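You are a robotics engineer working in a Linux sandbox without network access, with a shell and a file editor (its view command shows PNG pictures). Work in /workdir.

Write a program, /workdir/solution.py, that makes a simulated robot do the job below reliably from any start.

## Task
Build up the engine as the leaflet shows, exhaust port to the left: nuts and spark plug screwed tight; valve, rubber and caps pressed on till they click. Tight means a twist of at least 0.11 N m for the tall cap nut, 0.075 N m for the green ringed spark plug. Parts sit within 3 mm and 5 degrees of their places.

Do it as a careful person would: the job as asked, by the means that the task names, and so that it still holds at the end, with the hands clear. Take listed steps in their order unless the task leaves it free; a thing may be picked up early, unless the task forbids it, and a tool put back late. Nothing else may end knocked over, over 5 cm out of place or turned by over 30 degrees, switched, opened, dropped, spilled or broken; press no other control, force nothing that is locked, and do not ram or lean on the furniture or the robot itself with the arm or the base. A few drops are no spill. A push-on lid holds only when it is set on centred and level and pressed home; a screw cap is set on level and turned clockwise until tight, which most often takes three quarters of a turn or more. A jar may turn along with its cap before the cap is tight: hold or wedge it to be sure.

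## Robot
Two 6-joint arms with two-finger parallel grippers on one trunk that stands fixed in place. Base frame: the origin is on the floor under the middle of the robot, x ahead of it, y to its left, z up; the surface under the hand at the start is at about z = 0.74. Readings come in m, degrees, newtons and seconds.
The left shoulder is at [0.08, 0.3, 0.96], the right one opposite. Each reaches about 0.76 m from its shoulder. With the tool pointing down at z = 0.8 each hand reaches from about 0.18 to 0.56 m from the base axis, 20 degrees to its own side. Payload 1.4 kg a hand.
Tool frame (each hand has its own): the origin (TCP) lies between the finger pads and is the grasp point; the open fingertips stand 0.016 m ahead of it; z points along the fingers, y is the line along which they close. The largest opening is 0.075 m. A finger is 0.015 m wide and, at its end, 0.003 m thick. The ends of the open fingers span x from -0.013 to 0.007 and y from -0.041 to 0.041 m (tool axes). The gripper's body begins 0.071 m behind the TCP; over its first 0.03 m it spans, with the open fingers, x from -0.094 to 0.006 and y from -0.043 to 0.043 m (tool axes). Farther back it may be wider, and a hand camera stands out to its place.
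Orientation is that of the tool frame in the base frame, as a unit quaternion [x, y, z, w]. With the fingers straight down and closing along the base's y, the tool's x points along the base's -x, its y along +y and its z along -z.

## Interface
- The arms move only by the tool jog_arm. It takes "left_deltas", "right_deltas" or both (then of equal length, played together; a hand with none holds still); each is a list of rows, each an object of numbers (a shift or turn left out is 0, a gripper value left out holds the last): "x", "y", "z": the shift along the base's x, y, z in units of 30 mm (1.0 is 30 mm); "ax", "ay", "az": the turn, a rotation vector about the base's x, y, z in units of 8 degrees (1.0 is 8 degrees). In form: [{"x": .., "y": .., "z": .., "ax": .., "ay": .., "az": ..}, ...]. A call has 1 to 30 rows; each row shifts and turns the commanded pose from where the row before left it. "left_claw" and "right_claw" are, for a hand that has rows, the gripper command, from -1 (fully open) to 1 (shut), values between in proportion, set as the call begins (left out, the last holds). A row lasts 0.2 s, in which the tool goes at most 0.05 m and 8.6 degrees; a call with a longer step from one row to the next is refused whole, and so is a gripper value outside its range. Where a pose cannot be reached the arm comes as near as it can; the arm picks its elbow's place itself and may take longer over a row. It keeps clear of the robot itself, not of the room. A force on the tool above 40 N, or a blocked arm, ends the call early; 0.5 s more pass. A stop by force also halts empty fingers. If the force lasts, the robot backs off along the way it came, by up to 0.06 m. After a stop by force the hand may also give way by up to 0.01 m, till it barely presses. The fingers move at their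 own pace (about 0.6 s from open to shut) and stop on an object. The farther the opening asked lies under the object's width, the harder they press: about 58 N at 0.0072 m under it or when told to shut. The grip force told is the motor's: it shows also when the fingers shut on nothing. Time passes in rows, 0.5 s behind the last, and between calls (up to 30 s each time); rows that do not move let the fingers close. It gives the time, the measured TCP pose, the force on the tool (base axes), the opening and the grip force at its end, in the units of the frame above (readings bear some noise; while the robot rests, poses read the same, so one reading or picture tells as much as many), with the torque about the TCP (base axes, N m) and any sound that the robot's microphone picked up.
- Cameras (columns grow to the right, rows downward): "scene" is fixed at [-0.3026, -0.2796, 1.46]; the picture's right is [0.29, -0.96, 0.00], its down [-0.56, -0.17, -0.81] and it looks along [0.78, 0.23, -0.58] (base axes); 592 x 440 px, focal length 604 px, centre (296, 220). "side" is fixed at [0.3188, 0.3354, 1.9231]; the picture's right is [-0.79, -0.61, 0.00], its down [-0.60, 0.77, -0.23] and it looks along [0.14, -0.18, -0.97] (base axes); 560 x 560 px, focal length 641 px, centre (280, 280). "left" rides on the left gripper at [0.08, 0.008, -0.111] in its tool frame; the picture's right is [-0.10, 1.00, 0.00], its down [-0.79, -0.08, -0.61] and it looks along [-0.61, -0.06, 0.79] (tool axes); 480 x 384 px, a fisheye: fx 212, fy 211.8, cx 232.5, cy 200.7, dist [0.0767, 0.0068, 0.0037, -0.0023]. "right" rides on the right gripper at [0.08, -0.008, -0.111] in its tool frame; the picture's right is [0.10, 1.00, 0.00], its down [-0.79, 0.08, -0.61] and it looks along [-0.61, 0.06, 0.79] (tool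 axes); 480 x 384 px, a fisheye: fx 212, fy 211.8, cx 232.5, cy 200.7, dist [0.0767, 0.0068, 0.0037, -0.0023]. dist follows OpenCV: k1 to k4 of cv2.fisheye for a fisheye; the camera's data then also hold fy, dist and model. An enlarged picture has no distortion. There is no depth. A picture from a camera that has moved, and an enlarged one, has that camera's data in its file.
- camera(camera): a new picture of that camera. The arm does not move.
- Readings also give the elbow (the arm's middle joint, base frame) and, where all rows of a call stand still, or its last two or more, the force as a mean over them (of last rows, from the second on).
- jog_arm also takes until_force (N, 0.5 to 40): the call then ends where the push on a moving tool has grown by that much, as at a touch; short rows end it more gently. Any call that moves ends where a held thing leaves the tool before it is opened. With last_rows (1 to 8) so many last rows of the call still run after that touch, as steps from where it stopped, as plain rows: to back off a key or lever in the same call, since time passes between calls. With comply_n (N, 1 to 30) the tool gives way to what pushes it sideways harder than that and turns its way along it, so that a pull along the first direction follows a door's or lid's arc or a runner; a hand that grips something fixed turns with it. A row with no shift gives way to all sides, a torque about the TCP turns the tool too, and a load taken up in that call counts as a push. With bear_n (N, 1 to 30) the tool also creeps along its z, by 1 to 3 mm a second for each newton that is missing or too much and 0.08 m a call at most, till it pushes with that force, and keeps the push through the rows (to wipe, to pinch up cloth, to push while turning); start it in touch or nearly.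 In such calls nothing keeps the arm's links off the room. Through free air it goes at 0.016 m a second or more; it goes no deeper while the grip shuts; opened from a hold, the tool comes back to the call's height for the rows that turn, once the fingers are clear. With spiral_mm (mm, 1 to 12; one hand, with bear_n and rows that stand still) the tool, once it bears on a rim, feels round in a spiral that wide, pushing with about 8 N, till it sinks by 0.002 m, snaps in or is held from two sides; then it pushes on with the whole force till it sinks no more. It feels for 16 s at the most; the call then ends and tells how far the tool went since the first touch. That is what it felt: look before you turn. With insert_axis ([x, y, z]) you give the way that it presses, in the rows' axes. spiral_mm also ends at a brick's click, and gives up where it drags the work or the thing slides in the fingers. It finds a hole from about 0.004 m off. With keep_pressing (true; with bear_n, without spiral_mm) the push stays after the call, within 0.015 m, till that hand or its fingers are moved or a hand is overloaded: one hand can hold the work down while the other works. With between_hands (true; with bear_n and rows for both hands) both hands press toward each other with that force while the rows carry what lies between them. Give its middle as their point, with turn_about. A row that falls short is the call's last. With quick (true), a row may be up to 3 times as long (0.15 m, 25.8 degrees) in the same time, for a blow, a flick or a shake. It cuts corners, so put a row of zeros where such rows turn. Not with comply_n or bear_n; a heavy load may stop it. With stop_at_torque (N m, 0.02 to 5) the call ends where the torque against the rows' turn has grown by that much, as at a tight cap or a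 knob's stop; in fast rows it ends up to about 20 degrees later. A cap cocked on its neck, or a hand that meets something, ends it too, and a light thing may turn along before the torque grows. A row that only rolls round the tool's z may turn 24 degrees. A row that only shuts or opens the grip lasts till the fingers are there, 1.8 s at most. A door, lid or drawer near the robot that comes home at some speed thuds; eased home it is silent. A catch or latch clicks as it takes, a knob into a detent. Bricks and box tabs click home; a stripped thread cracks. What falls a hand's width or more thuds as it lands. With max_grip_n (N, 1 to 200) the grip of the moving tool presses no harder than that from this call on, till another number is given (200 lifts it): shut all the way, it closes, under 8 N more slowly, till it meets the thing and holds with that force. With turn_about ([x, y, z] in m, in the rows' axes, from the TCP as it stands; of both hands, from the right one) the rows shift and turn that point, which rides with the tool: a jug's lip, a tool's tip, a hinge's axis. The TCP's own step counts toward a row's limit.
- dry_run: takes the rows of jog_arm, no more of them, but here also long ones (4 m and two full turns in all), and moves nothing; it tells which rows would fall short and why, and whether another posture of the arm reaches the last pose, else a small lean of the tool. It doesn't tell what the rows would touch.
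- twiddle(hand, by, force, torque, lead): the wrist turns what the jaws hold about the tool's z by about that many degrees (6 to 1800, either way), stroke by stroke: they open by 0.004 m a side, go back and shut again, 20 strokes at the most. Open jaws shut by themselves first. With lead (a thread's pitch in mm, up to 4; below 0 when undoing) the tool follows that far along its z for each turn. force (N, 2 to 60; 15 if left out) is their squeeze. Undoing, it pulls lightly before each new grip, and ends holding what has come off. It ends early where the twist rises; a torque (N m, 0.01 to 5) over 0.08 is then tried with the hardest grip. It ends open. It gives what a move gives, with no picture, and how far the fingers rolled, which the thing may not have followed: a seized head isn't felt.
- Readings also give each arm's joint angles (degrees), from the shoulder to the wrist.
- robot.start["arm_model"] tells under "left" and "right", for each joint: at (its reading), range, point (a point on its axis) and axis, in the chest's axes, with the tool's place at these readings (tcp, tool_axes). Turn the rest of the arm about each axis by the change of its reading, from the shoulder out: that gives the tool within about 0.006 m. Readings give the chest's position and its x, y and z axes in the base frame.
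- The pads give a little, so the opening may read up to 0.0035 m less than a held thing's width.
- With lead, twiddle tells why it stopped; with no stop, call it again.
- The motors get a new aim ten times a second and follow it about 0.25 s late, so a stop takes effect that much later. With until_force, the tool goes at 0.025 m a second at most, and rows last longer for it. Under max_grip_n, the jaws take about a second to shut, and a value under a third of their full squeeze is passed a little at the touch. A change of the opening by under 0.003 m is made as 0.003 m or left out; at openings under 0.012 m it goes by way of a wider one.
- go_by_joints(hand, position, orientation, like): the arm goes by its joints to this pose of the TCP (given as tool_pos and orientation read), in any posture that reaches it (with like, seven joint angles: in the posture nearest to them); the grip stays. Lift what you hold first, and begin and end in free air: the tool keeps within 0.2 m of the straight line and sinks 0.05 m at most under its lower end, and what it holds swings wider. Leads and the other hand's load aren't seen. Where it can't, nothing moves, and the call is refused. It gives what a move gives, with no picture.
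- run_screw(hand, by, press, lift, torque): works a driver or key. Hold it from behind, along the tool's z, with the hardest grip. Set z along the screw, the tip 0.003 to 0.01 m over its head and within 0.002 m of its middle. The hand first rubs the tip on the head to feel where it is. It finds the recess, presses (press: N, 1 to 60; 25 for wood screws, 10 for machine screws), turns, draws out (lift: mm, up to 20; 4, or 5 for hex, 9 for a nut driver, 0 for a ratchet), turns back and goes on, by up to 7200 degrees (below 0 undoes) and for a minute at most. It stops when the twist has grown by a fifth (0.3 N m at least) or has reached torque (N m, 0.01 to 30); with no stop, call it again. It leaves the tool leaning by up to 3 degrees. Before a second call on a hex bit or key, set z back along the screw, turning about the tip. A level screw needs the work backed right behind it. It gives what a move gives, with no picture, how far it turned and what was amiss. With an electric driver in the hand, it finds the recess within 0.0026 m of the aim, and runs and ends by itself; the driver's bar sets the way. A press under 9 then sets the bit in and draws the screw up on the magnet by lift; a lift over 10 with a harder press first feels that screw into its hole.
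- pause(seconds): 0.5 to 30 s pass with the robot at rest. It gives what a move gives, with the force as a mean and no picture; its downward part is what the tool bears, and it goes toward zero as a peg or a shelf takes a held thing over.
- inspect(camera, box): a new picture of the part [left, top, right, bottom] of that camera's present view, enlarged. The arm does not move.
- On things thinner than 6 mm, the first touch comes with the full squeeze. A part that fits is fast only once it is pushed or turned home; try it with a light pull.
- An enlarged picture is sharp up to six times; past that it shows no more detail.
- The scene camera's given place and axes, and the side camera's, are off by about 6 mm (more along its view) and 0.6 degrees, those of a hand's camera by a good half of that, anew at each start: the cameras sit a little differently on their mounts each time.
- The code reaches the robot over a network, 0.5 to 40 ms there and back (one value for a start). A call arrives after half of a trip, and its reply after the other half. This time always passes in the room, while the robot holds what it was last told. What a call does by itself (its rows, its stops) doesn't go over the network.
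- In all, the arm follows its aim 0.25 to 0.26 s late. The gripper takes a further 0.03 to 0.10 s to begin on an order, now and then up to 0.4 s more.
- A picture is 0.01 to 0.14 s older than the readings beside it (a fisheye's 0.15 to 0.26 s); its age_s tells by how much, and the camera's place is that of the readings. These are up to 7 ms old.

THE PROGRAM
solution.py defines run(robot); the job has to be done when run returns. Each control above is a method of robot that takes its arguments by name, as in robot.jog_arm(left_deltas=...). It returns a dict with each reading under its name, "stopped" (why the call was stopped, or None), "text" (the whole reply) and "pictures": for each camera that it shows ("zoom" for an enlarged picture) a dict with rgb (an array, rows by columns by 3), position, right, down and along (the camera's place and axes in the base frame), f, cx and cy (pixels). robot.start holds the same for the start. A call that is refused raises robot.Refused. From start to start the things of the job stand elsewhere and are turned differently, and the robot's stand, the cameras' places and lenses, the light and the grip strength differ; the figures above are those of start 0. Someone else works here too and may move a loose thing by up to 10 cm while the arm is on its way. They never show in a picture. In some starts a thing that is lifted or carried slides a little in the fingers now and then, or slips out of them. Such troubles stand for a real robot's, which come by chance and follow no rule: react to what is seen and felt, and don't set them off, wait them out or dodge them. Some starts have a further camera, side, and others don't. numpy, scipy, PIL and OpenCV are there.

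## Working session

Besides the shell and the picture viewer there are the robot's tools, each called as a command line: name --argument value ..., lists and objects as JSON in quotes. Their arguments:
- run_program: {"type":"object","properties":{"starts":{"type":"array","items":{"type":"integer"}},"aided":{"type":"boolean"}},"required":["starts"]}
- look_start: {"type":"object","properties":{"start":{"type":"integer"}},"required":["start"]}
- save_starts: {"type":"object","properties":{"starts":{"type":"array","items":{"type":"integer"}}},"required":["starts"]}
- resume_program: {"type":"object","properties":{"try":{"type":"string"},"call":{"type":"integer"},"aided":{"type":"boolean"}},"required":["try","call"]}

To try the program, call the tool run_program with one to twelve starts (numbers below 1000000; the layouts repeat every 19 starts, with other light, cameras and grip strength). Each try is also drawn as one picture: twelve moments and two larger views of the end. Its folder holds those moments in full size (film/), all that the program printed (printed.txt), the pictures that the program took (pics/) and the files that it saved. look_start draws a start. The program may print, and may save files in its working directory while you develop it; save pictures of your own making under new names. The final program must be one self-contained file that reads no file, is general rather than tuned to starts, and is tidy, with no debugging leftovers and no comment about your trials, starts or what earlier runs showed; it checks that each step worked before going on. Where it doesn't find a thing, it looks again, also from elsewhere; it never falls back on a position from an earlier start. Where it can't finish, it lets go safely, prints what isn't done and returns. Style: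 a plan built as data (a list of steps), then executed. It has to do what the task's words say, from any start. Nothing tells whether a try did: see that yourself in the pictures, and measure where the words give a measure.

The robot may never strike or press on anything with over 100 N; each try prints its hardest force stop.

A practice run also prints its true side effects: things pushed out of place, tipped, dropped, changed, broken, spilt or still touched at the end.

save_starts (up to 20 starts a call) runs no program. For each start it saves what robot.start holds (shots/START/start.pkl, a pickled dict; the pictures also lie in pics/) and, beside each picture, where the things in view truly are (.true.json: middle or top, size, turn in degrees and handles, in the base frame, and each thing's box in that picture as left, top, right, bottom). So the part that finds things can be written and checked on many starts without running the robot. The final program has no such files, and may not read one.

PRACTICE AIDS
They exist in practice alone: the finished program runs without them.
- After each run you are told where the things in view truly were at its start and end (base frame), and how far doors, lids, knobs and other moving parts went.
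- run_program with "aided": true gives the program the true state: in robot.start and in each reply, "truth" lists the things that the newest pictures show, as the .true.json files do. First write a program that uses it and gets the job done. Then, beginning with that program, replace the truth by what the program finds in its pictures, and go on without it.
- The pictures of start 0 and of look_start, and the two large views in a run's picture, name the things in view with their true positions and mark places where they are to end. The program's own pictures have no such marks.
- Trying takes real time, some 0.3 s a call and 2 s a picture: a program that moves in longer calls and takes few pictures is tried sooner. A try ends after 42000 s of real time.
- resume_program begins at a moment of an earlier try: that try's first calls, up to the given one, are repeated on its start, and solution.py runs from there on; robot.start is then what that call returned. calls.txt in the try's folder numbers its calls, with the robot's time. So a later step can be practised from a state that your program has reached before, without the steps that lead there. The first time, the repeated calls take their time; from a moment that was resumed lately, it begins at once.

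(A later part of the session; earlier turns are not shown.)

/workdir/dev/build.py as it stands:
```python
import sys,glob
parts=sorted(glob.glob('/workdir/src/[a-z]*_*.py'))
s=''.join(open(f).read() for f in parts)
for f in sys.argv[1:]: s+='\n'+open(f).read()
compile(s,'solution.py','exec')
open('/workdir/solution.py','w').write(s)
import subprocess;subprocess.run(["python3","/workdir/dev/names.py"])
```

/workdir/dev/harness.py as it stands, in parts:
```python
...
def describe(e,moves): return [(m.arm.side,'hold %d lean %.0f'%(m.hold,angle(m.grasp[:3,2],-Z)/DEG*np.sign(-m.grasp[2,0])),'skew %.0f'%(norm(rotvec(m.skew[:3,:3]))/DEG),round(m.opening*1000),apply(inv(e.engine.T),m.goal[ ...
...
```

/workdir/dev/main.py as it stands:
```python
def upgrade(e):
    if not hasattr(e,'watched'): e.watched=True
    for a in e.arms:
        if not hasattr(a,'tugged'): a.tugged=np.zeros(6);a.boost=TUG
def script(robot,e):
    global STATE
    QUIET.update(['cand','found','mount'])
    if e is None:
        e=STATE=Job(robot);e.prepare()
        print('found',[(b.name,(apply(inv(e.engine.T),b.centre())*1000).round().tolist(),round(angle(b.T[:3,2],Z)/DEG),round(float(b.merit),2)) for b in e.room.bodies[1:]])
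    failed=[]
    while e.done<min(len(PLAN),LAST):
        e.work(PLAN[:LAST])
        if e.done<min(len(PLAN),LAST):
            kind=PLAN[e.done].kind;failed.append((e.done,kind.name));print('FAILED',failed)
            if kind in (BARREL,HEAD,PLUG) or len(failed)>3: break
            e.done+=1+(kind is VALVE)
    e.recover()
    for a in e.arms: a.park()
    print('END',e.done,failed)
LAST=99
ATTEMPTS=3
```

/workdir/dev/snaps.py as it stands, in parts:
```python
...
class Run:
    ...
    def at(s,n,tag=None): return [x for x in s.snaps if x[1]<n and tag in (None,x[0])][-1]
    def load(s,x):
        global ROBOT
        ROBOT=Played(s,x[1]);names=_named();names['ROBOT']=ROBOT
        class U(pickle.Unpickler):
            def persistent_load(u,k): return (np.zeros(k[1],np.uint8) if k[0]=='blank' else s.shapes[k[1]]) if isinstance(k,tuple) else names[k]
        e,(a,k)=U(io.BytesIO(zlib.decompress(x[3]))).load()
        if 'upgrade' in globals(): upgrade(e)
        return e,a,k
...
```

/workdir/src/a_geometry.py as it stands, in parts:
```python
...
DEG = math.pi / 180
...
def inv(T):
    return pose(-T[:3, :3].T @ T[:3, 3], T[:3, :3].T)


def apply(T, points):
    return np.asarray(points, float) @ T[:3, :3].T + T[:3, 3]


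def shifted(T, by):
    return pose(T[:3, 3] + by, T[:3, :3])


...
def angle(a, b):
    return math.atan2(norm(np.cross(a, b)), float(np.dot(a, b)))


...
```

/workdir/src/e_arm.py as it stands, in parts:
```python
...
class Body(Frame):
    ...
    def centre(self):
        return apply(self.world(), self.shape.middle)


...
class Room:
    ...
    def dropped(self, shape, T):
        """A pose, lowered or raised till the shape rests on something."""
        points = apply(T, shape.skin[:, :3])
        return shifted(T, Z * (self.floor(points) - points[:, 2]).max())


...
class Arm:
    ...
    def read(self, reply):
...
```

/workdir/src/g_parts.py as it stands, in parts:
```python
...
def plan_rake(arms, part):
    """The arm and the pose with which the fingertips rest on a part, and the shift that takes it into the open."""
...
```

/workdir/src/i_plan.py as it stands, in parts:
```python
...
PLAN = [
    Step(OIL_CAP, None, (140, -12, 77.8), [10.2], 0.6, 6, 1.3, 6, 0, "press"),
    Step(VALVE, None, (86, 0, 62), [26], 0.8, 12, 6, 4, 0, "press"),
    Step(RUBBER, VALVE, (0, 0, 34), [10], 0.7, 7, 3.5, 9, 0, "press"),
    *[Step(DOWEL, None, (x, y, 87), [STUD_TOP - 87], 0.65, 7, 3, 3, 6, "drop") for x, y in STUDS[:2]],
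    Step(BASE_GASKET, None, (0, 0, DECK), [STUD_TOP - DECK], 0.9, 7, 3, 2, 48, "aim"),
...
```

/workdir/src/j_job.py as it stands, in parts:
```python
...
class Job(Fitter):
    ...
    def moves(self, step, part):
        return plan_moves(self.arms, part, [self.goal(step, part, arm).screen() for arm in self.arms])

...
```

```bash
cd /workdir; cat src/g_parts.py
```

```text
# ---------------------------------------------------------------- the parts, and how they may be held

ANY_LEAN, ALL_ROUND, STEEP = range(-96, 102, 6), range(-176, 181, 8), range(-24, 66, 6)


def pinch(centre, across, width, reach, leans, cost=0.0):
    """Holds that close along a line through a part (mm), with the fingertips reaching so far past it.

    A lean is the tool's angle from the part's axis; above zero the hand's camera is on the low side."""
    holds = []
    for lean in leans:
        R = stance(heading(across) - math.pi / 2, lean * DEG)
        position = np.array(centre) - R @ [min(2.4 - 0.8 * reach, 0), 0, 16 - reach]
        holds.append((pose(position * MM, R), width * MM, cost))
    return holds


def round_pinch(height, width, reach, cost=0.0, leans=ANY_LEAN):
    return pinch((0, 0, height), Y, width, reach, leans, cost)


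def end_pinch(length, reach):
    """Holds on the two ends of a part that lies."""
    middle = Z * length / 2
    return [(about(middle * MM, rot(X * way * math.pi / 2)) @ T, width, cost)
            for T, width, cost in pinch(middle, Y, length, reach, [0], 0.3) for way in (1, -1)]


def disc_pinch(width, depth, leans, cost):
    """Holds on the rim of a disc, with the fingers' lowest corner so deep under its lower face (mm)."""
    holds = []
    for lean in leans:
        R = stance(0.0, lean * DEG)
        corner = np.array([FINGER_EDGE * np.clip(lean / 15, -1, 1), 0, 16])
        position = -R @ corner
        position[2] = -depth - (np.array([(x, 0, 16) for x in (FINGER_EDGE, -FINGER_EDGE)]) @ R[2]).min()
        holds.append((pose(position * MM, R), width * MM, cost))
    return holds


def fin_pinch(x, end):
    """Holds on the end of one of the head's fins, which stands at this x and reaches to this y (mm)."""
    return [(shifted(turn(Z, math.pi / 2) @ T, np.array([x, overlap - end, 0]) * MM), width, cost)
            for overlap, height, cost in ((11, 13.5, 0), (7, 13.5, 0.8), (11, 17, 1))
            for T, width, _ in disc_pinch(3, -height, range(30, 66, 3), 0)]


def wall_pinch(bore, outside, top, depth, sides, leans):
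    """Holds with one finger in a bore and one outside, their lowest corner so deep under the top (mm)."""
    holds = []
    blade = np.vstack([[(FINGER_EDGE, 0, -59), (FINGER_EDGE, 0, 16)], np.c_[FINGER[:, 1], 0 * FINGER[:, 1], FINGER[:, 0]]])
    for side, way, lean in itertools.product(sides, (1, -1), leans):
        out = compass(side * DEG)
        R = stance(heading(way * out) - math.pi / 2, lean * DEG)
        along, z = blade @ R.T @ np.cross(out, Z), blade @ R[2]
        low = z.argmin()
        rim = z[low] + depth
        ends = [np.interp(rim, z[part], along[part]) for part in (slice(low, None, -1), slice(low, None))]
        inner = math.sqrt(bore ** 2 - ((ends[0] - ends[1]) / 2) ** 2)
        position = out * (inner + outside) / 2 - np.cross(out, Z) * np.mean(ends) + Z * (top - rim)
        holds.append((pose(position * MM, R), (outside - inner) * MM, abs(lean - 20) / 60))
    return holds


def gasket_pinch(bore, outside):
    """Holds on the wall of a gasket: deep ones for the rack, and shallow ones in case it lies on the bare bench."""
    shallow = wall_pinch(bore, outside, 0.75, 0, [0], range(-12, 40, 6))
    return wall_pinch(bore, outside, 0.75, 5.5, [0], STEEP) + [(T, width, 12 + cost) for T, width, cost in shallow]


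def tipped(shape, tilt, spin=0.0):
    """The pose of a shape that is spun, then tipped over by so many degrees, and set down on the origin."""
    R = rot(Y * tilt * DEG) @ rot(Z * spin * DEG)
    return pose([*-(R @ shape.middle)[:2], -(shape.corners @ R[2]).min()], R)


MARGINS = (7 * MM, 4.5 * MM, 3 * MM)


class Sort:
    """A sort of thing: its shape, how many turns about z leave it the same (0 if round), and its colours.

    It may lie in each of its rests (tilt and spin), or lean on something at one of its slants. With a lift,
    it may lie that much higher, on something that it hides. After each of its twin turns it looks much the same."""

    def __init__(self, name, shape, order, hues, count=1, rests=((0, 0),), slants=(), lift=0.0, twins=()):
        self.name, self.shape, self.order, self.hues, self.count, self.lift = name, shape, order, hues, count, lift
        self.rests = [tipped(shape, *rest) for rest in rests]
        self.twins = [about(shape.middle * Z, rot(np.array(twin) * DEG)) for twin in twins]
        self.slants = [tipped(shape, tilt, 30) for tilt in slants]

    def turned(self, rest, step):
        order = self.order if abs(rest[2, 2]) > 0.99 else 1
        return [turn(Z, yaw) @ rest for yaw in (np.arange(0, 2 * math.pi / order - 0.01, step) if order else [0.0])]


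class Kind(Sort):
    """A sort of part. Its frame has z up as it sits in the engine, and the origin at its lower end.

    Its drags are holds that serve only to slide it over the bench."""

    def __init__(self, name, shape, order, hues, holds, grip, weight=0.0, drags=(), **more):
        super().__init__(name, shape, order, hues, **more)
        self.grip, self.weight = grip, weight
        self.spins = poses_of(np.zeros(3), turns(2, np.arange(order or 24) * 2 * math.pi / (order or 24)))
        self.holds, self.widths, self.costs = (np.array(column) for column in zip(*holds, *drags))
        self.drags = np.arange(len(self.holds)) >= len(holds)
        balls = hand_balls(self.widths.min() + 2 * MARGINS[-1])
        ways = np.array([rot(X * a) @ (x, 0, z) for a in (-0.5, -0.1, 0.1, 0.5) for x, z in polygon(1.0, 72)])
        self.extremes = balls[np.unique((ways @ balls[:, :3].T + balls[:, 3]).argmax(1))]


GREY, YELLOW, WOOD = ["grey"], ["yellow", "wood"], ["wood"]
SLANTS = (66, 78, 102, 114, 126)
QUARTERS, FLIP = [90 * Z, 180 * Z, 270 * Z], [180 * X]

BLOCK = Sort("block", block_shape(), 1, WOOD, twins=QUARTERS)
BOARD = Sort("board", board_shape(), 1, WOOD, twins=[180 * Z])
RACK = Sort("rack", rack_shape(), 2, WOOD)
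LEAFLET = Sort("leaflet", leaflet_shape(), 1, GREY)

OIL_CAP = Kind("oil cap", oil_cap_shape(), 0, YELLOW,
               round_pinch(17, 26, 5, 0, ALL_ROUND) + round_pinch(14, 26, 2.5, 0.8, ALL_ROUND) + end_pinch(24.2, 3), 40,
               rests=[(0, 0), (180, 0), (90, 0)], slants=(60,), twins=FLIP)
VALVE = Kind("valve", valve_shape(), 2, GREY,
             pinch((0, 0, 30.5), Y, 48, 4, ANY_LEAN) + pinch((0, 0, 30.5), X, 44, 4, ANY_LEAN, 0.3)
             + [hold for a in range(0, 180, 15) for hold in pinch((0, 0, 41), compass(a * DEG), 26, 3, STEEP, 0.5)],
             40, rests=[(0, 0), (52.4, 0), (72.9, 90), (180, 0)], twins=[90 * Z])
RUBBER = Kind("rubber", rubber_shape(), 0, GREY, round_pinch(21, 36.7, 7) + round_pinch(15, 36.7, 3, 0.5, ALL_ROUND), 30,
              rests=[(0, 0), (180, 0), (90, 0)], twins=FLIP)
DOWEL = Kind("dowel", dowel_shape(), 0, GREY, round_pinch(10.5, 10, 4.5) + round_pinch(10, 10, 2, 0.6, ALL_ROUND)
             + end_pinch(16, 2), 40,
             count=2, rests=[(0, 0), (90, 0)])
BASE_GASKET = Kind("base gasket", gasket_shape(86, 26.6, 5.4, "green"), 4, ["green"],
                   gasket_pinch(26.6, 43), 20, lift=0.014)
BARREL = Kind("barrel", barrel_shape(True), 1, GREY, wall_pinch(21.2, 47, 74, 13, [0, 90, 180, 270], STEEP), 200, 6.3,
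              twins=QUARTERS)
HEAD_GASKET = Kind("head gasket", gasket_shape(80, 22, 4, "copper"), 4, ["copper"],
                   gasket_pinch(22, 40), 20, lift=0.014)
HEAD = Kind("head", head_shape(), 2, GREY, pinch((0, 0, 27), X, 33.2, 9, STEEP), 200, 3.0, twins=[90 * Z],
            drags=fin_pinch(0, 46) + fin_pinch(43, 40) + fin_pinch(-43, 40))
WASHER = Kind("washer", washer_shape(), 0, YELLOW, disc_pinch(16, 3.5, STEEP, 0) + disc_pinch(16, 1.5, STEEP, 0.4)
              + disc_pinch(16, -0.4, STEEP, 1.2), 40, count=4)
NUT = Kind("nut", nut_shape(), 0, GREY, round_pinch(19, 15, 3) + round_pinch(13, 15, 2.5, 0.5, ALL_ROUND)
           + round_pinch(6, 15, 2.5, 0.8, ALL_ROUND) + end_pinch(26, 2), 40,
           count=4, rests=[(0, 0), (90, 30)], slants=SLANTS, twins=FLIP)
PLUG = Kind("plug", plug_shape(), 0, GREY, round_pinch(46, 12, 4) + round_pinch(56, 12, 3, 0.6, ALL_ROUND)
            + round_pinch(24.5, 23, 3, 0.6, ALL_ROUND), 200,
            rests=[(90, 30), (98, 30)], slants=(0, 20, 40, *SLANTS))
PLUG_CAP = Kind("plug cap", plug_cap_shape(), 0, ["scarlet", "red"], round_pinch(27, 21, 5) + round_pinch(18, 21, 3, 0.5, ALL_ROUND)
                + end_pinch(46, 3), 40,
                rests=[(0, 0), (90, 0)], slants=SLANTS, twins=FLIP)

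BARE_BARREL, PORT = barrel_shape(False), port_shape(Shape(1.5))

# How a part is screwed: the fingers take it so high and reach so far past its axis (mm), open so wide and grip so
# hard; it sinks by its pitch at each turn, and it is tight when they feel this much more twist than before.
Thread = collections.namedtuple("Thread", "height reach opening grip pitch twist")
THREADS = {NUT: Thread(22, 3.5, 0.024, 22, 1.05 * MM, 0.11), PLUG: Thread(48, 4, 0.024, 30, 1.05 * MM, 0.09)}
STRIDE = 7.5 * DEG
PRESS_OPENINGS = {VALVE: 0.019, RUBBER: 0.028}
STRADDLE = 0.016
ATTEMPTS = 8


class Part(Body):
    fuzz = 0.8

    def __init__(self, kind, T):
        super().__init__(kind.name, kind.shape, T)
        self.kind, self.fitted, self.shunned = kind, False, 0.0

    def place(self, T):
        self.T = T.copy() if self.parent is None else inv(self.parent.world()) @ T

    def over(self, T):
        """A pose for it, but spun as it is now if it is round."""
        return T if self.kind.order else pose(T[:3, 3], swing(self.world()[:3, 2], T[:3, 2]) @ self.world()[:3, :3])

    def spun_to(self, T):
        """Its pose in its parent's frame, but spun like another such pose if it is round."""
        return self.T if self.kind.order else pose(self.T[:3, 3], swing(T[:3, 2], self.T[:3, 2]) @ T[:3, :3])

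    def spun(self, motions):
        """These motions, and for a six-sided part also those that spin it."""
        T = self.world()
        spins = (0, 15, 30, 45) if self.kind in (NUT, PLUG) else (0,)
        return [motion @ about(T[:3, 3], rot(T[:3, 2] * a * DEG)) for motion in motions for a in spins]

    def hand_over(self, parent):
        self.T = self.world() if parent is None else inv(parent.world()) @ self.world()
        self.parent = parent


# ---------------------------------------------------------------- planning a move

HOVER = 0.035
REGRASP_COST = 2.5


def exit_way(T):
    """The most upward way in the plane of the fingers."""
    return unit(Z - T[..., 2:3, 1] * T[..., :3, 1])


def strain(q, room):
    """How awkward these postures are."""
    cost = 2 * np.exp(-np.maximum(room, 0) / (8 * DEG)) + 0.1 * (q[:, 5] / 1.5) ** 2 + 0.15 * (q[:, 4] - math.pi / 2) ** 2
    return np.where(room > 2 * DEG, cost, np.inf)


def skews_by(yaws, rolls):
    return np.array([about(0.012 * Z, rot(np.array([a, 0, b]) * DEG)) for a in yaws for b in rolls])


STRAIGHT, ASKEW = skews_by([0], [0]), skews_by(range(-45, 46, 15), range(-30, 31, 15))


class Station:
    """The ways in which one arm can hold a part at one pose, and what each costs.

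    With skews, the fingers may close askew, so that the part has to turn to them. If the arm has the part
    already, that hold is the only one."""

    def __init__(self, arm, part, T, rise=HOVER, taking=True, extra=None, skews=STRAIGHT, dragging=False):
        self.arm, self.part, self.kind, self.T, self.taking = arm, part, part.kind, T, taking
        kind = part.kind
        holds, self.widths, self.leeway = kind.holds, kind.widths, 0.0
        costs = np.where(kind.drags == dragging, kind.costs + part.shunned, np.inf)
        if arm.load is part:
            holds, self.widths, costs, self.leeway = inv(part.T)[None], [arm.opening + MM], np.zeros(1), 1.0 * MM
        self.poses = (T @ kind.spins[:, None] @ holds[:, None, None] @ skews).reshape(len(holds), -1, 4, 4)
        self.skews = np.tile(skews, (len(kind.spins), 1, 1))
        self.askew = np.linalg.norm(rotvec(self.skews[:, :3, :3]), axis=1)
        self.rise = rise * exit_way(self.poses)
        self.costs, self.openings = np.full(self.poses.shape[:2], np.inf), np.zeros(self.poses.shape[:2])
        low = (self.poses[..., 2, :3] @ kind.extremes[:, :3].T - kind.extremes[:, 3]).min(-1)
        low += self.poses[..., 2, 3] - TABLE + self.leeway
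        able = (low > 0) & (np.abs(self.poses[..., 2, 1]) < 0.66) & (costs[:, None] < np.inf)
        poses = self.poses[able]
        q, room = arm.linkage.readings(poses)
        room = np.minimum(room, arm.linkage.readings(poses_of(poses[:, :3, 3] + self.rise[able], poses[:, :3, :3]))[1])
        self.costs[able] = (strain(q, room) + np.exp(-low[able] / (1.5 * MM)) + 6 * poses[:, 2, 1] ** 2
                            + (0 if extra is None else extra(arm, poses)))
        self.costs += costs[:, None] / 2 + self.askew / (12 * DEG)

    def screen(self):
        """Rule out at once the holds in which the hand is plainly inside something."""
        for hold, width in enumerate(self.widths):
            able = np.flatnonzero(np.isfinite(self.costs[hold]))
            balls = hand_balls(width + 2 * MARGINS[-1])
            balls = carried(self.poses[hold, able], np.vstack([balls[:-len(PALM_BALLS):5], balls[-len(PALM_BALLS):]]))
            self.costs[hold, able[self.arm.room.touching(balls, [self.part])]] = np.inf
        return self

    def check(self, hold, spin):
        """Add what the things round about cost."""
        T, best, askew = self.poses[hold, spin], np.inf, self.askew[spin] > 0
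        path = self.arm.linkage.readings(np.array([shifted(T, k * self.rise[hold, spin]) for k in (0, 0.3, 1)]))[0]
        shut = min(self.arm.room.clearance(carried(T, hand_balls(self.widths[hold])), [self.part], table=False),
                   self.arm.apart(path, FOLDED) - 0.005)
        for margin in (11 * MM,) * int(askew) + MARGINS if self.taking else MARGINS[-1:]:
            opening = min(self.widths[hold] + 2 * margin, MOST_OPEN)
            balls = carried(T, hand_balls(opening))
            least = min(shut, self.arm.clearance(path, opening, [] if askew else [self.part], table=False)) + self.leeway
            if least > 0 and (balls[:, 2] - balls[:, 3]).min() + self.leeway > TABLE:
                cost = 2 * math.exp(-least / (2.5 * MM)) + self.taking * max(MARGINS[0] - margin, 0) * 120
                if cost < best:
                    best, self.openings[hold, spin] = cost, opening
            if least > 6 * MM or least < -9 * MM:
                break
        if best < np.inf:
            best += (1.5 if self.taking else 3) * self.hidden(T, self.rise[hold, spin])
        self.costs[hold, spin] += best
        self.openings[hold, spin] = max(self.openings[hold, spin], MM)

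    def hidden(self, T, rise):
        """The share of the part that other things hide from the hand's camera, shortly before the hand is at a pose."""
        room, eye = self.arm.room, apply(T, self.arm.mount[:3, 3])
        ring = apply(self.T, self.kind.shape.middle) + level(polygon(0.5 * self.kind.shape.radius, 5), 0)
        covers = [body for body in room.bodies if body is not self.part] + [room.trunk]
        gate = max(norm(rise) - 0.022, 0) * unit(rise)
        sights = [(eye + rise, ring), (eye + 0.4 * rise, ring)] if self.taking else [(eye + gate, ring + gate)]
        return np.mean([~unhidden(*sight, covers) for sight in sights])

    def confirm(self, hold):
        """Check the best spin for a hold against the things round about. Tells whether it already was."""
        spin = int(self.costs[hold].argmin())
        known = self.openings[hold, spin] > 0
        if not known:
            self.check(hold, spin)
        return known

    def cheapest(self):
        """The best of the holds; None if there is none."""
        while self.costs.min() < np.inf:
            hold = int(self.costs.min(1).argmin())
            if self.confirm(hold):
                return hold
        return None

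    def best(self):
        """How the part that the arm has is best spun here; None if it cannot be brought here."""
        return None if self.cheapest() is None else self.kind.spins[self.costs.argmin()]


def awkwardness(arms, part, T):
    """What the best hold on a part would cost, if it lay at a pose."""
    stations = [Station(arm, part, T).screen() for arm in arms]
    return min([station.costs.min() for station in stations if station.cheapest() is not None], default=np.inf)


def fingertips(point):
    """Poses of the hand in which the lowest edge of the fingertips is at a point."""
    yaw, lean = (a.ravel() * DEG for a in np.meshgrid(range(0, 360, 15), range(0, 60, 6)))
    R = stance(yaw, lean)
    edge = np.c_[FINGER_EDGE * np.minimum(lean / (15 * DEG), 1), 0 * lean, 16 + 0 * lean] * MM
    return poses_of(point - (R @ edge[..., None])[..., 0], R)


def steepness(poses):
    return 2 * (1 + poses[:, 2, 2])


def best_touch(arms, poses, costs, opening, skip, rise=HOVER, shift=np.zeros(3)):
    """The arm and the pose, out of these, that are the best for touching something and then going on by a shift."""
    options = []
    for arm in arms:
        ways = [rise * exit_way(poses), 0.5 * rise * exit_way(poses), 0, shift / 2, shift]
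        q, room = arm.linkage.readings(np.array([poses_of(poses[:, :3, 3] + way, poses[:, :3, :3]) for way in ways]))
        cost = costs + strain(q[2], room.min(0))
        options += [(cost[k], arm, poses[k], q[:, k]) for k in np.flatnonzero(cost < np.inf)]
    best = np.inf, None, None
    for cost, arm, T, path in sorted(options, key=lambda option: option[0]):
        if cost > best[0]:
            break
        least = arm.clearance(path, opening, skip)
        if least > 0.3 * MM and cost + 2 * math.exp(-least / (2.5 * MM)) < best[0]:
            best = cost + 2 * math.exp(-least / (2.5 * MM)), arm, T
    return best[1:]


class Move:
    """One arm's way to take a part at one station and to put it down at another."""

    def __init__(self, source, target, hold):
        self.arm, self.final, self.hold, self.width = source.arm, not target.taking, hold, source.widths[hold]
        first, second = (int(station.costs[hold].argmin()) for station in (source, target))
        self.grasp, self.skew = inv(source.T) @ source.poses[hold, first], source.skews[first]
        self.opening, self.drag = source.openings[hold, first], source.kind.drags[hold]
        self.goal = target.poses[hold, second] @ inv(self.grasp @ inv(self.skew))


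def on_bench(room, point):
    local = apply(inv(room.engine.T), point)[:2]
    return point[0] > 0.21 and np.all((local > np.add(BENCH[0], 0.025)) & (local < np.subtract(BENCH[1], 0.025)))


def free_spots(room, arms, part):
    """Places where a part may be put down: some for each arm, and some for both. Gaskets go on their rack."""
    racks = [body for body in room.bodies if part.kind.lift and getattr(body, "kind", None) is RACK]
    others = [body for body in room.bodies if body is not part and body not in racks]
    spots = [apply(rack.T, (x, 0, part.kind.lift)) for rack in racks for x in np.linspace(-0.075, 0.075, 7)]
    spots = [(spot, min(body.shape.gap(apply(inv(body.world()), spot[None]), np.zeros(1)) for body in others) - 0.05) for spot in spots]
    if any(free > 0 for _, free in spots):
        return [(spot, free) for spot, free in spots if free > 0]
    grid = np.array(list(itertools.product(*(np.arange(a + 0.04, b - 0.04, 0.012) for a, b in zip(*BENCH)))))
    points = apply(room.engine.T, level(grid, 0))
    free = np.min([points @ wall[:3] + wall[3] for wall in room.walls] + [grid[:, 1] - BENCH[0][1] - 0.01], axis=0)
    for body in room.bodies:
        if body is not part:
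            hull = ConvexHull(apply(body.world(), body.shape.corners)[:, :2]).equations
            free = np.minimum(free, (points[:, :2] @ hull[:, :2].T + hull[:, 2]).max(1))
    free -= part.shape.radius * 0.8
    reaches = [np.linalg.norm((points - arm.linkage.foot)[:, :2], axis=1) for arm in arms]
    unfit, spots = (free < 0.006) | (points[:, 0] < 0.2 + part.shape.radius), []
    for reach in [np.max(reaches, 0), *reaches] * 5:
        worth = np.where(unfit | (reach > 0.66), -np.inf, np.minimum(free, 0.04) / 0.04 - ((reach - 0.42) / 0.17) ** 2)
        if worth.max() > -np.inf:
            spots.append((points[worth.argmax()], free[worth.argmax()]))
            unfit |= np.linalg.norm(points - spots[-1][0], axis=1) < 0.045
    return spots


def stopovers(room, arms, part):
    """Poses in which a part may rest between two holds, each with its cost."""
    for spot, free in free_spots(room, arms, part):
        for rest in part.kind.rests:
            for T in part.kind.turned(rest, 30 * DEG):
                yield shifted(T, spot), REGRASP_COST + 2 * math.exp(-free / 0.015)


def way_down(arm):
    """The pose in which an arm best sets its load on the bench, however it holds it."""
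    part, balls, options = arm.load, hand_balls(arm.opening + 2 * MARGINS[-1]), []
    ups = np.vstack([(rest @ part.kind.spins)[:, 2, :3] for rest in part.kind.rests])
    for spot, free in free_spots(arm.room, [arm], part)[:6]:
        yaw, pitch, roll = (a.ravel() * DEG for a in np.meshgrid(range(-90, 91, 30), range(-30, 91, 8), range(-180, 180, 15)))
        T = poses_of(np.zeros(3), stance(heading(spot - arm.linkage.foot) + yaw, pitch, roll))
        load = T @ part.T
        lowest = (load[:, 2, :3] @ part.shape.corners.T).min(1) + load[:, 2, 3]
        fall = np.maximum(lowest - (T[:, 2, :3] @ balls[:, :3].T - balls[:, 3]).min(1), 0)
        T[:, :3, 3] = spot - (load @ np.r_[part.shape.middle, 1])[:, :3] * [1, 1, 0] + np.outer(fall - lowest, Z)
        tilt = np.arccos(np.minimum(load[:, 2, :3] @ ups.T, 1).max(1))
        cost = strain(*arm.linkage.readings(T)) + tilt / (8 * DEG) + fall / (3 * MM) + 2 * math.exp(-free / 0.015)
        options += [(cost[k], T[k]) for k in np.argsort(cost)[:60] if cost[k] < np.inf]
    for _, T in sorted(options, key=lambda option: option[0]):
        path, room = arm.linkage.readings(np.array([T, shifted(T, HOVER * Z)]))
        if room.min() > 2 * DEG and arm.clearance(path, arm.opening + 0.012, [part], table=False) > 2 * MM:
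            return T @ part.T
    raise Trouble(f"there is no room to put the {part.name} down")


def cheapest_way(stations, tolls, goals, most):
    """The cheapest chain of moves from the first station of an arm to its goal, and its cost."""
    costs = np.array([[station.costs.min(1) for station in row] for row in stations])
    while True:
        rested, layers, ends = np.r_[0, np.full(len(tolls) - 1, np.inf)], [], []
        for _ in range(most):
            taken = rested[:, None] + costs
            put = (taken.min(1)[:, None] + costs).transpose(1, 0, 2).reshape(len(tolls), -1)
            ends.append(taken.min(1) + [goal.costs.min(1) for goal in goals])
            layers.append((taken.argmin(1), put.argmin(1)))
            rested = put.min(1) + tolls
        if np.min(ends) == np.inf:
            return [], np.inf
        last, side, hold = np.unravel_index(np.argmin(ends), np.shape(ends))
        target, chain, sure = goals[side], [], True
        for layer in range(last, -1, -1):
            node = layers[layer][0][side, hold]
            chain.insert(0, (stations[side][node], target, hold))
            sure &= stations[side][node].confirm(hold) & target.confirm(hold)
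            costs[side, node, hold] = stations[side][node].costs[hold].min()
            if target in stations[side]:
                costs[side, stations[side].index(target), hold] = target.costs[hold].min()
            if layer:
                side, hold = divmod(layers[layer - 1][1][node], costs.shape[2])
                target = stations[side][node]
        if sure:
            return [Move(*link) for link in chain], float(np.min(ends))


def plan_moves(arms, part, goals):
    """The moves that bring a part to a goal: at once if that is easy, else by putting it down on the way."""
    stations = [[Station(arm, part, part.T).screen()] for arm in arms]
    moves, cost = cheapest_way(stations, [np.inf], goals, 1)
    if cost > REGRASP_COST + 1.5:
        stops = list(stopovers(arms[0].room, arms, part))
        tolls = [np.inf] + [toll for _, toll in stops]
        for arm, row in zip(arms, stations):
            row += [Station(arm, part, T) for T, _ in stops]
        moves, cost = cheapest_way(stations, tolls, goals, 4)
        if cost > 2 * REGRASP_COST + 3 and not part.kind.lift:
            for arm, row in zip(arms, stations):
                row[0] = Station(arm, part, part.T, skews=ASKEW).screen()
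            moves, cost = cheapest_way(stations, tolls, goals, 4)
    return moves, cost


def plan_drag(arm, part):
    """The move by which an arm takes hold of a part to slide it, or None."""
    station = Station(arm, part, part.T, skews=skews_by(range(-42, 43, 7), range(-49, 50, 7)), dragging=True).screen()
    hold = station.cheapest()
    return None if hold is None else Move(station, station, hold)


def plan_rake(arms, part):
    """The arm and the pose with which the fingertips rest on a part, and the shift that takes it into the open."""
    room, skin, options = arms[0].room, carried(part.T, part.shape.skin), []
    top = np.r_[part.centre()[:2], skin[:, 2].max()]
    least = min(room.clearance(skin + [0, 0, MM, 0], [part], table=False), MM) - MM
    for length, way in itertools.product((0.02, 0.035, 0.05), level(polygon(1.0, 16), 0)):
        passed = skin + np.outer(np.linspace(0.2, 1, 5), np.r_[length * way, 0])[:, None] + [0, 0, MM, 0]
        T = room.dropped(part.shape, shifted(part.T, length * way))
        if room.clearance(passed, [part], table=False) > least and on_bench(room, T[:3, 3]):
            free = room.clearance(passed[-1], [part], table=False)
            options.append((min(awkwardness(arms, part, T), 9) + 3 * math.exp(-free / 0.01) + 20 * length, length * way))
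    poses = fingertips(top)
    for _, shift in sorted(options, key=lambda option: option[0]):
        arm, T = best_touch(arms, poses, steepness(poses), 0.0, [part], shift=shift)
        if arm is not None:
            return arm, T, shift
    raise Trouble(f"no hand can get at the {part.name}")


def way_nearer(arm, part):
    """The motions that slide a part, which the hand has hold of, to an easy reach with its y towards the shoulder."""
    centre, shares, options = part.centre(), np.linspace(0, 1, 7)[1:], []
    rim = np.c_[level(np.vstack([polygon(0.05, 12), [0, 0]]), -0.002), np.full(13, 0.013)]
    for length, way in itertools.product(np.arange(0.03, 0.26, 0.02), level(polygon(1.0, 36), 0)):
        out = centre + length * way - arm.linkage.foot
        balls = rim + np.c_[centre + length * np.outer(np.linspace(0.2, 1, 9), way), np.zeros(9)][:, None]
        free = arm.room.clearance(balls, [part], table=False) if norm(out[:2]) < 0.72 else -1
        for twist in np.arange(-90, 91, 10) * DEG if free > 0 else ():
            askew = wrap(heading(part.T[:3, 1]) + twist - heading(out), math.pi)
            cost = ((norm(out[:2]) - 0.52) / 0.07) ** 2 + (askew / 0.5) ** 2 + twist ** 2 + 4 * length
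            options.append((cost + 3 * math.exp(-free / 0.012), length * way, twist))
    for _, shift, twist in sorted(options, key=lambda option: option[0]):
        motions = np.array([shifted(about(centre, rot(Z * twist * share)), shift * share) for share in shares])
        path, room = arm.postures(motions @ arm.hand.T)
        if room[0] > 0 and room[1:].min() > 4 * DEG and arm.clearance(path[1:], 0.02, [part], table=False) > 2 * MM:
            return motions
    raise Trouble(f"there is no room to slide the {part.name}")


def plan_aside(arms, part):
    """The move that takes a part to a free spot, or None."""
    stations = [[Station(arm, part, part.T).screen()] for arm in arms]
    ways = [(toll, *cheapest_way(stations, [np.inf], [Station(arm, part, T) for arm in arms], 1))
            for T, toll in stopovers(arms[0].room, arms, part) if norm(T[:3, 3] - part.T[:3, 3]) > 0.06]
    moves = min(ways, key=lambda way: way[0] + way[2], default=(0, [], 0))[1]
    return moves[0] if moves else None
```

```bash
cd /workdir/dev; python3 build.py harness.py main.py; cat t62.py; cat par.sh; cat snaps.py; cat harness.py
```

```text
undefined SNAP in restore
unused __getattr__
unused pack
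exec(open('t30.py').read())
import time
np.set_printoptions(precision=2,suppress=True,linewidth=200)
ONLY=os.environ.get('ONLY')
def feas(n):
    e=got(n);e.__class__=Job;out=[];t0=time.time();e.tips=None
    for a in e.arms: a.q=FOLDED;a.load=None
    for b in e.room.bodies:
        if isinstance(b,Part): b.shunned=0.
    for s in PLAN:
        parts=e.loose(s.kind)
        if not parts or s.bearer and not e.things(s.bearer): out.append(s.kind.name+':absent');continue
        best=([],np.inf,parts[0])
        if not ONLY or s.kind.name in ONLY.split(','):
            for p in parts:
                m,c=e.moves(s,p)
                if c<best[1]: best=m,c,p
                if c<4: break
            m,c,p=best
            if c>8 or len(m)>2 or ONLY or any(norm(rotvec(x.skew[:3,:3]))>.01 for x in m):
                r=min(norm((p.centre()-a.linkage.foot)[:2]) for a in e.arms)
                out.append(f"{s.kind.name}:{''.join(x.arm.side[0] for x in m)}/{c:.0f}"+(f"[r{r:.2f} x{p.centre()[0]:.2f} e{tuple(int(x) for x in apply(inv(e.engine.T),p.centre())*1000)} t{angle(p.T[:3,2],Z)/DEG:.0f}]" if not m else f'~{norm(rotvec(m[0].skew[:3,:3]))/DEG:.0f}'))
        p=best[2];p.T=e.seat(s);p.fitted=True
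        if s.finish=='screw' and (not ONLY or s.kind.name in ONLY.split(',')):
            try:
                a,P=e.stroke(p,e.seat(s),THREADS[s.kind])
                if len(P)<25: out.append(f'stroke{len(P)*5-5}')
            except Trouble: out.append('NOSTROKE '+s.kind.name)
    print(n,'%.0fs'%(time.time()-t0),' '.join(out),flush=True)
for n in map(int,sys.argv[1:]): feas(n)
# par.sh script.py [layouts]: runs on two cores
s=$1;shift;L=${@:-0 1 2 3 4 5 6 7 8 9 10 11 12 13 14 15 16 17 18}
echo $L | tr ' ' '\n' | xargs -P 2 -n 1 python3 $s > /tmp/par.out 2>/tmp/par.err; sort -n /tmp/par.out | cut -c1-${W:-400}; tail -5 /tmp/par.err | cut -c1-200
"""offline access to snapshots: for s in Snaps(run).of('line_up'): e,a,k=s.load(); e.line_up(*a,**k)"""
import glob,pickle,io,zlib,sys,os
for _f in sorted(glob.glob('/workdir/src/[a-z]*_*.py')): exec(compile(open(_f).read(),_f,'exec'))
OFFLINE=True
exec(open('/workdir/dev/harness.py').read())
sys.path.insert(0,"/workdir/dev")
SHOWN=[]
def show(view,bodies,name='',covers=()):
    im=(255*(view.rgb[...,::-1]/255.)**(1/1.3)).astype(np.uint8).copy()
    for k,b in enumerate(bodies):
        n,p,a=visible(view,b,covers,300,border=0)
        for u,v in view.project(apply(b.world(),p)): cv2.circle(im,(int(round(u*4)),int(round(v*4))),3,[(0,255,0),(255,255,0),(255,0,255),(0,255,255)][k%4],-1,cv2.LINE_AA,2)
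    cv2.putText(im,f'{ROBOT.n} {name}',(4,14),0,.5,(0,255,255),1);SHOWN.append(im)
def sheet(cols=4,scale=.8,ims=None):
    ims=[cv2.resize(i,(int(480*scale),)*2,interpolation=cv2.INTER_AREA) for i in (SHOWN if ims is None else ims)];ims+=[ims[0]*0]*(-len(ims)%cols)
    cv2.imwrite('/tmp/a.png',np.vstack([np.hstack(ims[k:k+cols]) for k in range(0,len(ims),cols)]))
def record(*a): pass
def checkpoint(*a): pass
def _all(path):
    out=[]
    with open(path,'rb') as f:
        while 1:
            try: out.append(pickle.load(f))
            except EOFError: return out
class Played:
    class Refused(Exception): pass
    def __init__(s,run,n): s.run,s.n=run,n
    def __getattr__(s,k):
        def call(**a):
            s.n+=1;kind,r=s.run.replies[s.n]
            if kind!=k: raise StopIteration(f'{s.n}: {kind} was called, not {k}')
            r=dict(r)
            if k=='inspect': r['pictures']={'zoom':{**r['pictures']['zoom'],'rgb':s.run.picture(s.n)}}
            return r
        return call
class Run:
    def __init__(s,name):
        s.dir=sorted(glob.glob(f'/workdir/runs/{name}' if '_' in str(name) else f'/workdir/runs/{name}_*'))[0];s.name=os.path.basename(s.dir)
        s.replies={n:(k,r) for n,k,r in _all(s.dir+'/replies.pkl')};s.snaps=_all(s.dir+'/snaps.pkl');s.shapes=[]
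        for d in _all(s.dir+'/shapes.pkl'): o=Shape.__new__(Shape);o.__dict__.update(d);s.shapes.append(o)
    def picture(s,n):
        if not hasattr(s,'files'):
            f=sorted(glob.glob(s.dir+'/pics/*_zoom.png'),key=lambda f:int(os.path.basename(f).split('_')[0]));ns=[k for k in sorted(s.replies) if s.replies[k][0]=='inspect']
            s.files=dict(zip(ns[::-1],f[::-1]))
        return cv2.imread(s.files[n])[...,::-1].copy()
    def of(s,*tags): return [x for x in s.snaps if x[0] in tags]
    def at(s,n,tag=None): return [x for x in s.snaps if x[1]<n and tag in (None,x[0])][-1]
    def load(s,x):
        global ROBOT
        ROBOT=Played(s,x[1]);names=_named();names['ROBOT']=ROBOT
        class U(pickle.Unpickler):
            def persistent_load(u,k): return (np.zeros(k[1],np.uint8) if k[0]=='blank' else s.shapes[k[1]]) if isinstance(k,tuple) else names[k]
        e,(a,k)=U(io.BytesIO(zlib.decompress(x[3]))).load()
        if 'upgrade' in globals(): upgrade(e)
        return e,a,k
    def redo(s,x):
        e,a,k=s.load(x);return e,a,getattr(e,x[0])(*a,**k)
import pickle,time,traceback,glob,os,sys
np.set_printoptions(precision=2,suppress=True,linewidth=170)
QUIET=set()
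def trace(tag,*a):
    if tag.strip() not in QUIET: print(ROBOT.n,tag,*[f'{x:.2f}' if isinstance(x,float) else x for x in a])
def G6(a,b): return gap(a,b)*np.repeat([1000,1/DEG],3)
def said(r): return ' / '.join(l[:90] for l in r['text'].split('\n') if not l.startswith(('left','right','chest')))
def describe(e,moves): return [(m.arm.side,'hold %d lean %.0f'%(m.hold,angle(m.grasp[:3,2],-Z)/DEG*np.sign(-m.grasp[2,0])),'skew %.0f'%(norm(rotvec(m.skew[:3,:3]))/DEG),round(m.opening*1000),apply(inv(e.engine.T),m.goal[:3,3]).round(2).tolist(),round(m.goal[2,2],1).item()) for m in moves]
def record(tag,arm,path):
    with open('moves.pkl','ab') as f: pickle.dump((tag,arm.side,path[-4:],arm.q,arm.aim,arm.linkage.weight(arm.q),arm.load.name if arm.load else None,np.r_[arm.reply[arm.side+'_ft_force'],arm.reply[arm.side+'_ft_torque']]),f)
class Counted:
    def __init__(s,robot): s.robot=robot;s.start=robot.start;s.Refused=robot.Refused;s.n=0;s.last=robot.start;s.log=[]
    def __getattr__(s,k):
        f=getattr(s.robot,k)
        def call(**a):
            s.n+=1;r=f(**a)
            if 't' in r: s.last=r
            with open('replies.pkl','ab') as o: pickle.dump((s.n,k,{**r,'pictures':{c:{**P,'rgb':None} for c,P in r.get('pictures',{}).items()}}),o)
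            with open('replies.txt','a') as o: o.write(f"{s.n} {k} {({x:(len(y) if x.endswith('deltas') else y) for x,y in a.items()})} stopped={r.get('stopped')} | "+' / '.join(l for l in r['text'].split('\n') if not l.startswith(('left_','right_','chest')))+'\n')
            return r
        return call
def _named():
    g={k:v for k,v in globals().items() if isinstance(v,(type,Shape)) or callable(v) and getattr(v,'__module__',None)==__name__ or type(v).__name__ in('Kind','Sort')}
    for k,v in list(g.items()):
        if type(v).__name__ in('Kind','Sort'): g[k+'.shape']=v.shape
    g.update({f'F{k}':v for k,v in FINGERS.items()})
    return g
def checkpoint(state,label=''):
    names={id(v):k for k,v in _named().items()};names[id(ROBOT)]='ROBOT'
    class P(pickle.Pickler):
        def persistent_id(s,o): return names.get(id(o))
    r=ROBOT.last
    with open(f"ck_{r['t']:.1f}_{ROBOT.n}.pkl",'wb') as f:
        pickle.dump((np.r_[r['left_tool_pos'],r['right_tool_pos']],ROBOT.n),f);P(f).dump(state)
    print(f"CK call {ROBOT.n} t {r['t']:.0f} cpu {time.process_time():.0f} {label}")
def load_ck(path,robot=None):
    names=_named();names['ROBOT']=robot
    class U(pickle.Unpickler):
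        def persistent_load(s,k): return names[k]
    with open(path,'rb') as f:
        n=pickle.load(f)[1];return U(f).load(),n
def restore():
    r=ROBOT.start
    if r['t']==0: return None
    if 'SNAP' in globals(): return from_snap(*SNAP)[0]
    here=np.r_[r['left_tool_pos'],r['right_tool_pos']]
    files=[f for f in sorted(glob.glob("/workdir/runs/*/ck_*.pkl"),reverse=True) if abs(float(f.split('ck_')[1].split('_')[0])-r['t'])<3+r['t']*.01]
    best=min(files,key=lambda f:round(norm(pickle.load(open(f,'rb'))[0]-here)*1000+.2*abs(float(f.split('ck_')[1].split('_')[0])-r['t']),1))
    state,ROBOT.n=load_ck(best,ROBOT);print('resumed',best,r['t'],(pickle.load(open(best,'rb'))[0]-here)*1000)
    if 'upgrade' in globals(): upgrade(state)
    for a in state.arms: a.read(r)
    return state
def pack(view,**kw):
    a=view.arm
    return dict(rgb=cv2.imencode('.png',view.rgb)[1],f=view.f,cx=view.centre[0]+.5,cy=view.centre[1]+.5,hand=view.frame.parent.T.copy(),mount=view.frame.T.copy(),
        side=a.side,opening=a.opening,q=a.q.copy(),oq=a.other.q.copy(),ohand=a.other.hand.T.copy(),oopening=a.other.opening,**kw)
def show(view,bodies,name='',covers=()):
    im=(255*(view.rgb[...,::-1]/255.)**(1/1.3)).astype(np.uint8).copy()
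    for k,b in enumerate(bodies):
        n,p,a=visible(view,b,covers,250,border=0)
        for u,v in view.project(apply(b.world(),p)): cv2.circle(im,(int(round(u*4)),int(round(v*4))),3,[(0,255,0),(255,255,0),(255,0,255),(0,255,255)][k%4],-1,cv2.LINE_AA,2)
    cv2.putText(im,f'{ROBOT.n} {name}',(4,14),0,.5,(0,255,255),1);cv2.imwrite(f'v{ROBOT.n:04d}_{len(glob.glob(f"v{ROBOT.n:04d}*"))}.jpg',im)
def run(robot):
    global ROBOT
    ROBOT=Counted(robot);out=sys.stdout;sys.stdout=open('log.txt','w',buffering=1)
    global STATE
    STATE=restore()
    try: script(ROBOT,STATE)
    except Exception:
        traceback.print_exc(file=sys.stdout)
        if STATE is not None: checkpoint(STATE,'crash')
    sys.stdout.close();sys.stdout=out;print(''.join(open('log.txt').readlines()[-2:])[-200:])
SHAPES={}
def snap(tag,e,args):
    names={id(v):k for k,v in _named().items()};names[id(ROBOT)]='ROBOT'
    class P(pickle.Pickler):
        def persistent_id(s,o):
            if id(o) in names: return names[id(o)]
            if isinstance(o,np.ndarray) and o.dtype==np.uint8 and o.size>50000: return ('blank',o.shape)
            if isinstance(o,Shape):
                if id(o) not in SHAPES:
                    SHAPES[id(o)]=(len(SHAPES),o)
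                    with open('shapes.pkl','ab') as f: pickle.dump(o.__dict__,f)
                return ('shape',SHAPES[id(o)][0])
    import io,zlib
    b=io.BytesIO();P(b).dump((e,args))
    with open('snaps.pkl','ab') as f: pickle.dump((tag,ROBOT.n,getattr(e,'done',0),zlib.compress(b.getvalue(),3)),f)
def _wrap(cls,name):
    f=getattr(cls,name)
    def g(self,*a,**k):
        if 'ROBOT' in globals() and not globals().get('OFFLINE'): snap(name,self,(a,k))
        return f(self,*a,**k)
    setattr(cls,name,g)
for _n in ('line_up','orient','examine','examine_load','locate','gauge','get_level','look_at','moves','search','stroke','put_down','triangulate'): _wrap(Job,_n)
def from_snap(run,n):
    """state of the last snapshot taken at call n of a run"""
    import io,zlib
    def every(path):
        with open(f'/workdir/runs/{run}/{path}','rb') as f:
            while 1:
                try: yield pickle.load(f)
                except EOFError: return
    shapes=[]
    for d in every('shapes.pkl'): o=Shape.__new__(Shape);o.__dict__.update(d);shapes.append(o)
    x=[x for x in every('snaps.pkl') if x[1]==n][0];names=_named();names['ROBOT']=ROBOT
    class U(pickle.Unpickler):
        def persistent_load(u,k): return (np.zeros(k[1],np.uint8) if k[0]=='blank' else shapes[k[1]]) if isinstance(k,tuple) else names[k]
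    e,(a,k)=U(io.BytesIO(zlib.decompress(x[3]))).load();ROBOT.n=n
    if 'upgrade' in globals(): upgrade(e)
    for arm in e.arms: arm.read(ROBOT.start)
    return e,a
```

```bash
cd /workdir/dev; cat t30.py; cat > t70.py <<'EOF'
exec(open('snaps.py').read())
import time
def loc(e,p): return (apply(inv(e.engine.T),p.centre())*1000).round().tolist()
R=Run('066_start7');x=R.at(101,'moves');e,a,k=R.load(x)
t=time.time();m,c=e.moves(PLAN[0],a[1]);print('oil',c,describe(e,m),time.time()-t)
for run,n in (('066_start8',2692),('066_start16',2150)):
    R=Run(run);x=R.at(n,'moves');e,a,k=R.load(x);p=a[1];print(run,p.name,loc(e,p))
    t=time.time();m,c=e.moves(PLAN[13],p);print(' moves',c,describe(e,m),time.time()-t)
    t=time.time()
    try:
        arm,T,shift=plan_rake(e.arms,p);print(' rake',arm.side,angle(T[:3,2],-Z)/DEG,shift*1000,time.time()-t)
        p.T=e.room.dropped(p.shape,shifted(p.T,shift));m,c=e.moves(PLAN[13],p);print(' then',c,describe(e,m))
    except Trouble as tr: print(tr)
EOF
timeout 550 python3 t70.py
```

```text
from sv import *
def got(n):
    G['ROBOT']=Fake(n);e=load_ck(f'/workdir/dev/sur/{n}.pkl',G['ROBOT'])[0];e.room.trunk.shape=trunk_shape();return e
def compare(n,e,verbose=True):
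    out=e.found;T=truth(n);M=np.eye(4)
    for it in range(4):
        A=[];B=[]
        for t in T:
            c=[b for b in out if b.name==t['name']]
            if c and t['name'] not in('barrel','plug'):
                b=min(c,key=lambda b:norm(apply(M,b.centre())-t['centre']))
                if norm(apply(M,b.centre())-t['centre'])<[.05,.03,.012,.008][it]: A.append(b.centre()[:2]@[1,1j]);B.append(np.array(t['centre'][:2])@[1,1j])
        A=np.array(A);B=np.array(B);r=np.sum((B-B.mean())*np.conj(A-A.mean()));r/=abs(r);s=B.mean()-r*A.mean();M=pose((s.real,s.imag,0),rot(Z*np.angle(r)))
    bad=[]
    for t in T:
        c=[b for b in out if b.name==t['name']]
        if not c: continue
        b=min(c,key=lambda b:norm(apply(M,b.centre())-t['centre']));d=norm(apply(M,b.centre())-t['centre'])*1000;ti=angle(b.T[:3,2],Z)/DEG
        if d>(12 if b.name=='barrel' else 4) or (abs(ti-t['tilt'])>5): bad.append(f"{b.name} {d:.0f}mm {ti:.0f}/{t['tilt']}")
    if not verbose: return M
    print(n,'miss',[k.name for k in (BLOCK,BOARD,RACK,LEAFLET,OIL_CAP,VALVE,RUBBER,DOWEL,BASE_GASKET,BARREL,HEAD_GASKET,HEAD,WASHER,NUT,PLUG,PLUG_CAP) if sum(b.kind is k for b in out)<k.count],bad,'low',[(b.name,float(round(b.merit,2))) for b in out if b.merit<.88])
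if sys.argv[0]=='t30.py':
    for n in range(19): compare(n,got(n))
oil inf [] 1.2597250938415527
066_start8 nut [119.0, -212.0, 6.0]
 moves inf [] 1.662017822265625
 rake right 6.0 [-7.65 18.48  0.  ] 2.4639201164245605
 then 6.910559066356806 [('right', 'hold 28 lean 72', 'skew 0', 21, [0.03, 0.03, 0.18], 1.0)]
066_start16 nut [-85.0, -94.0, 6.0]
 moves inf [] 1.4735627174377441
 rake right 11.999999999999998 [19.13 46.19  0.  ] 3.93237042427063
 then 5.848931390575316 [('left', 'hold 26 lean 60', 'skew 0', 29, [0.03, 0.03, 0.18], 1.0)]
```

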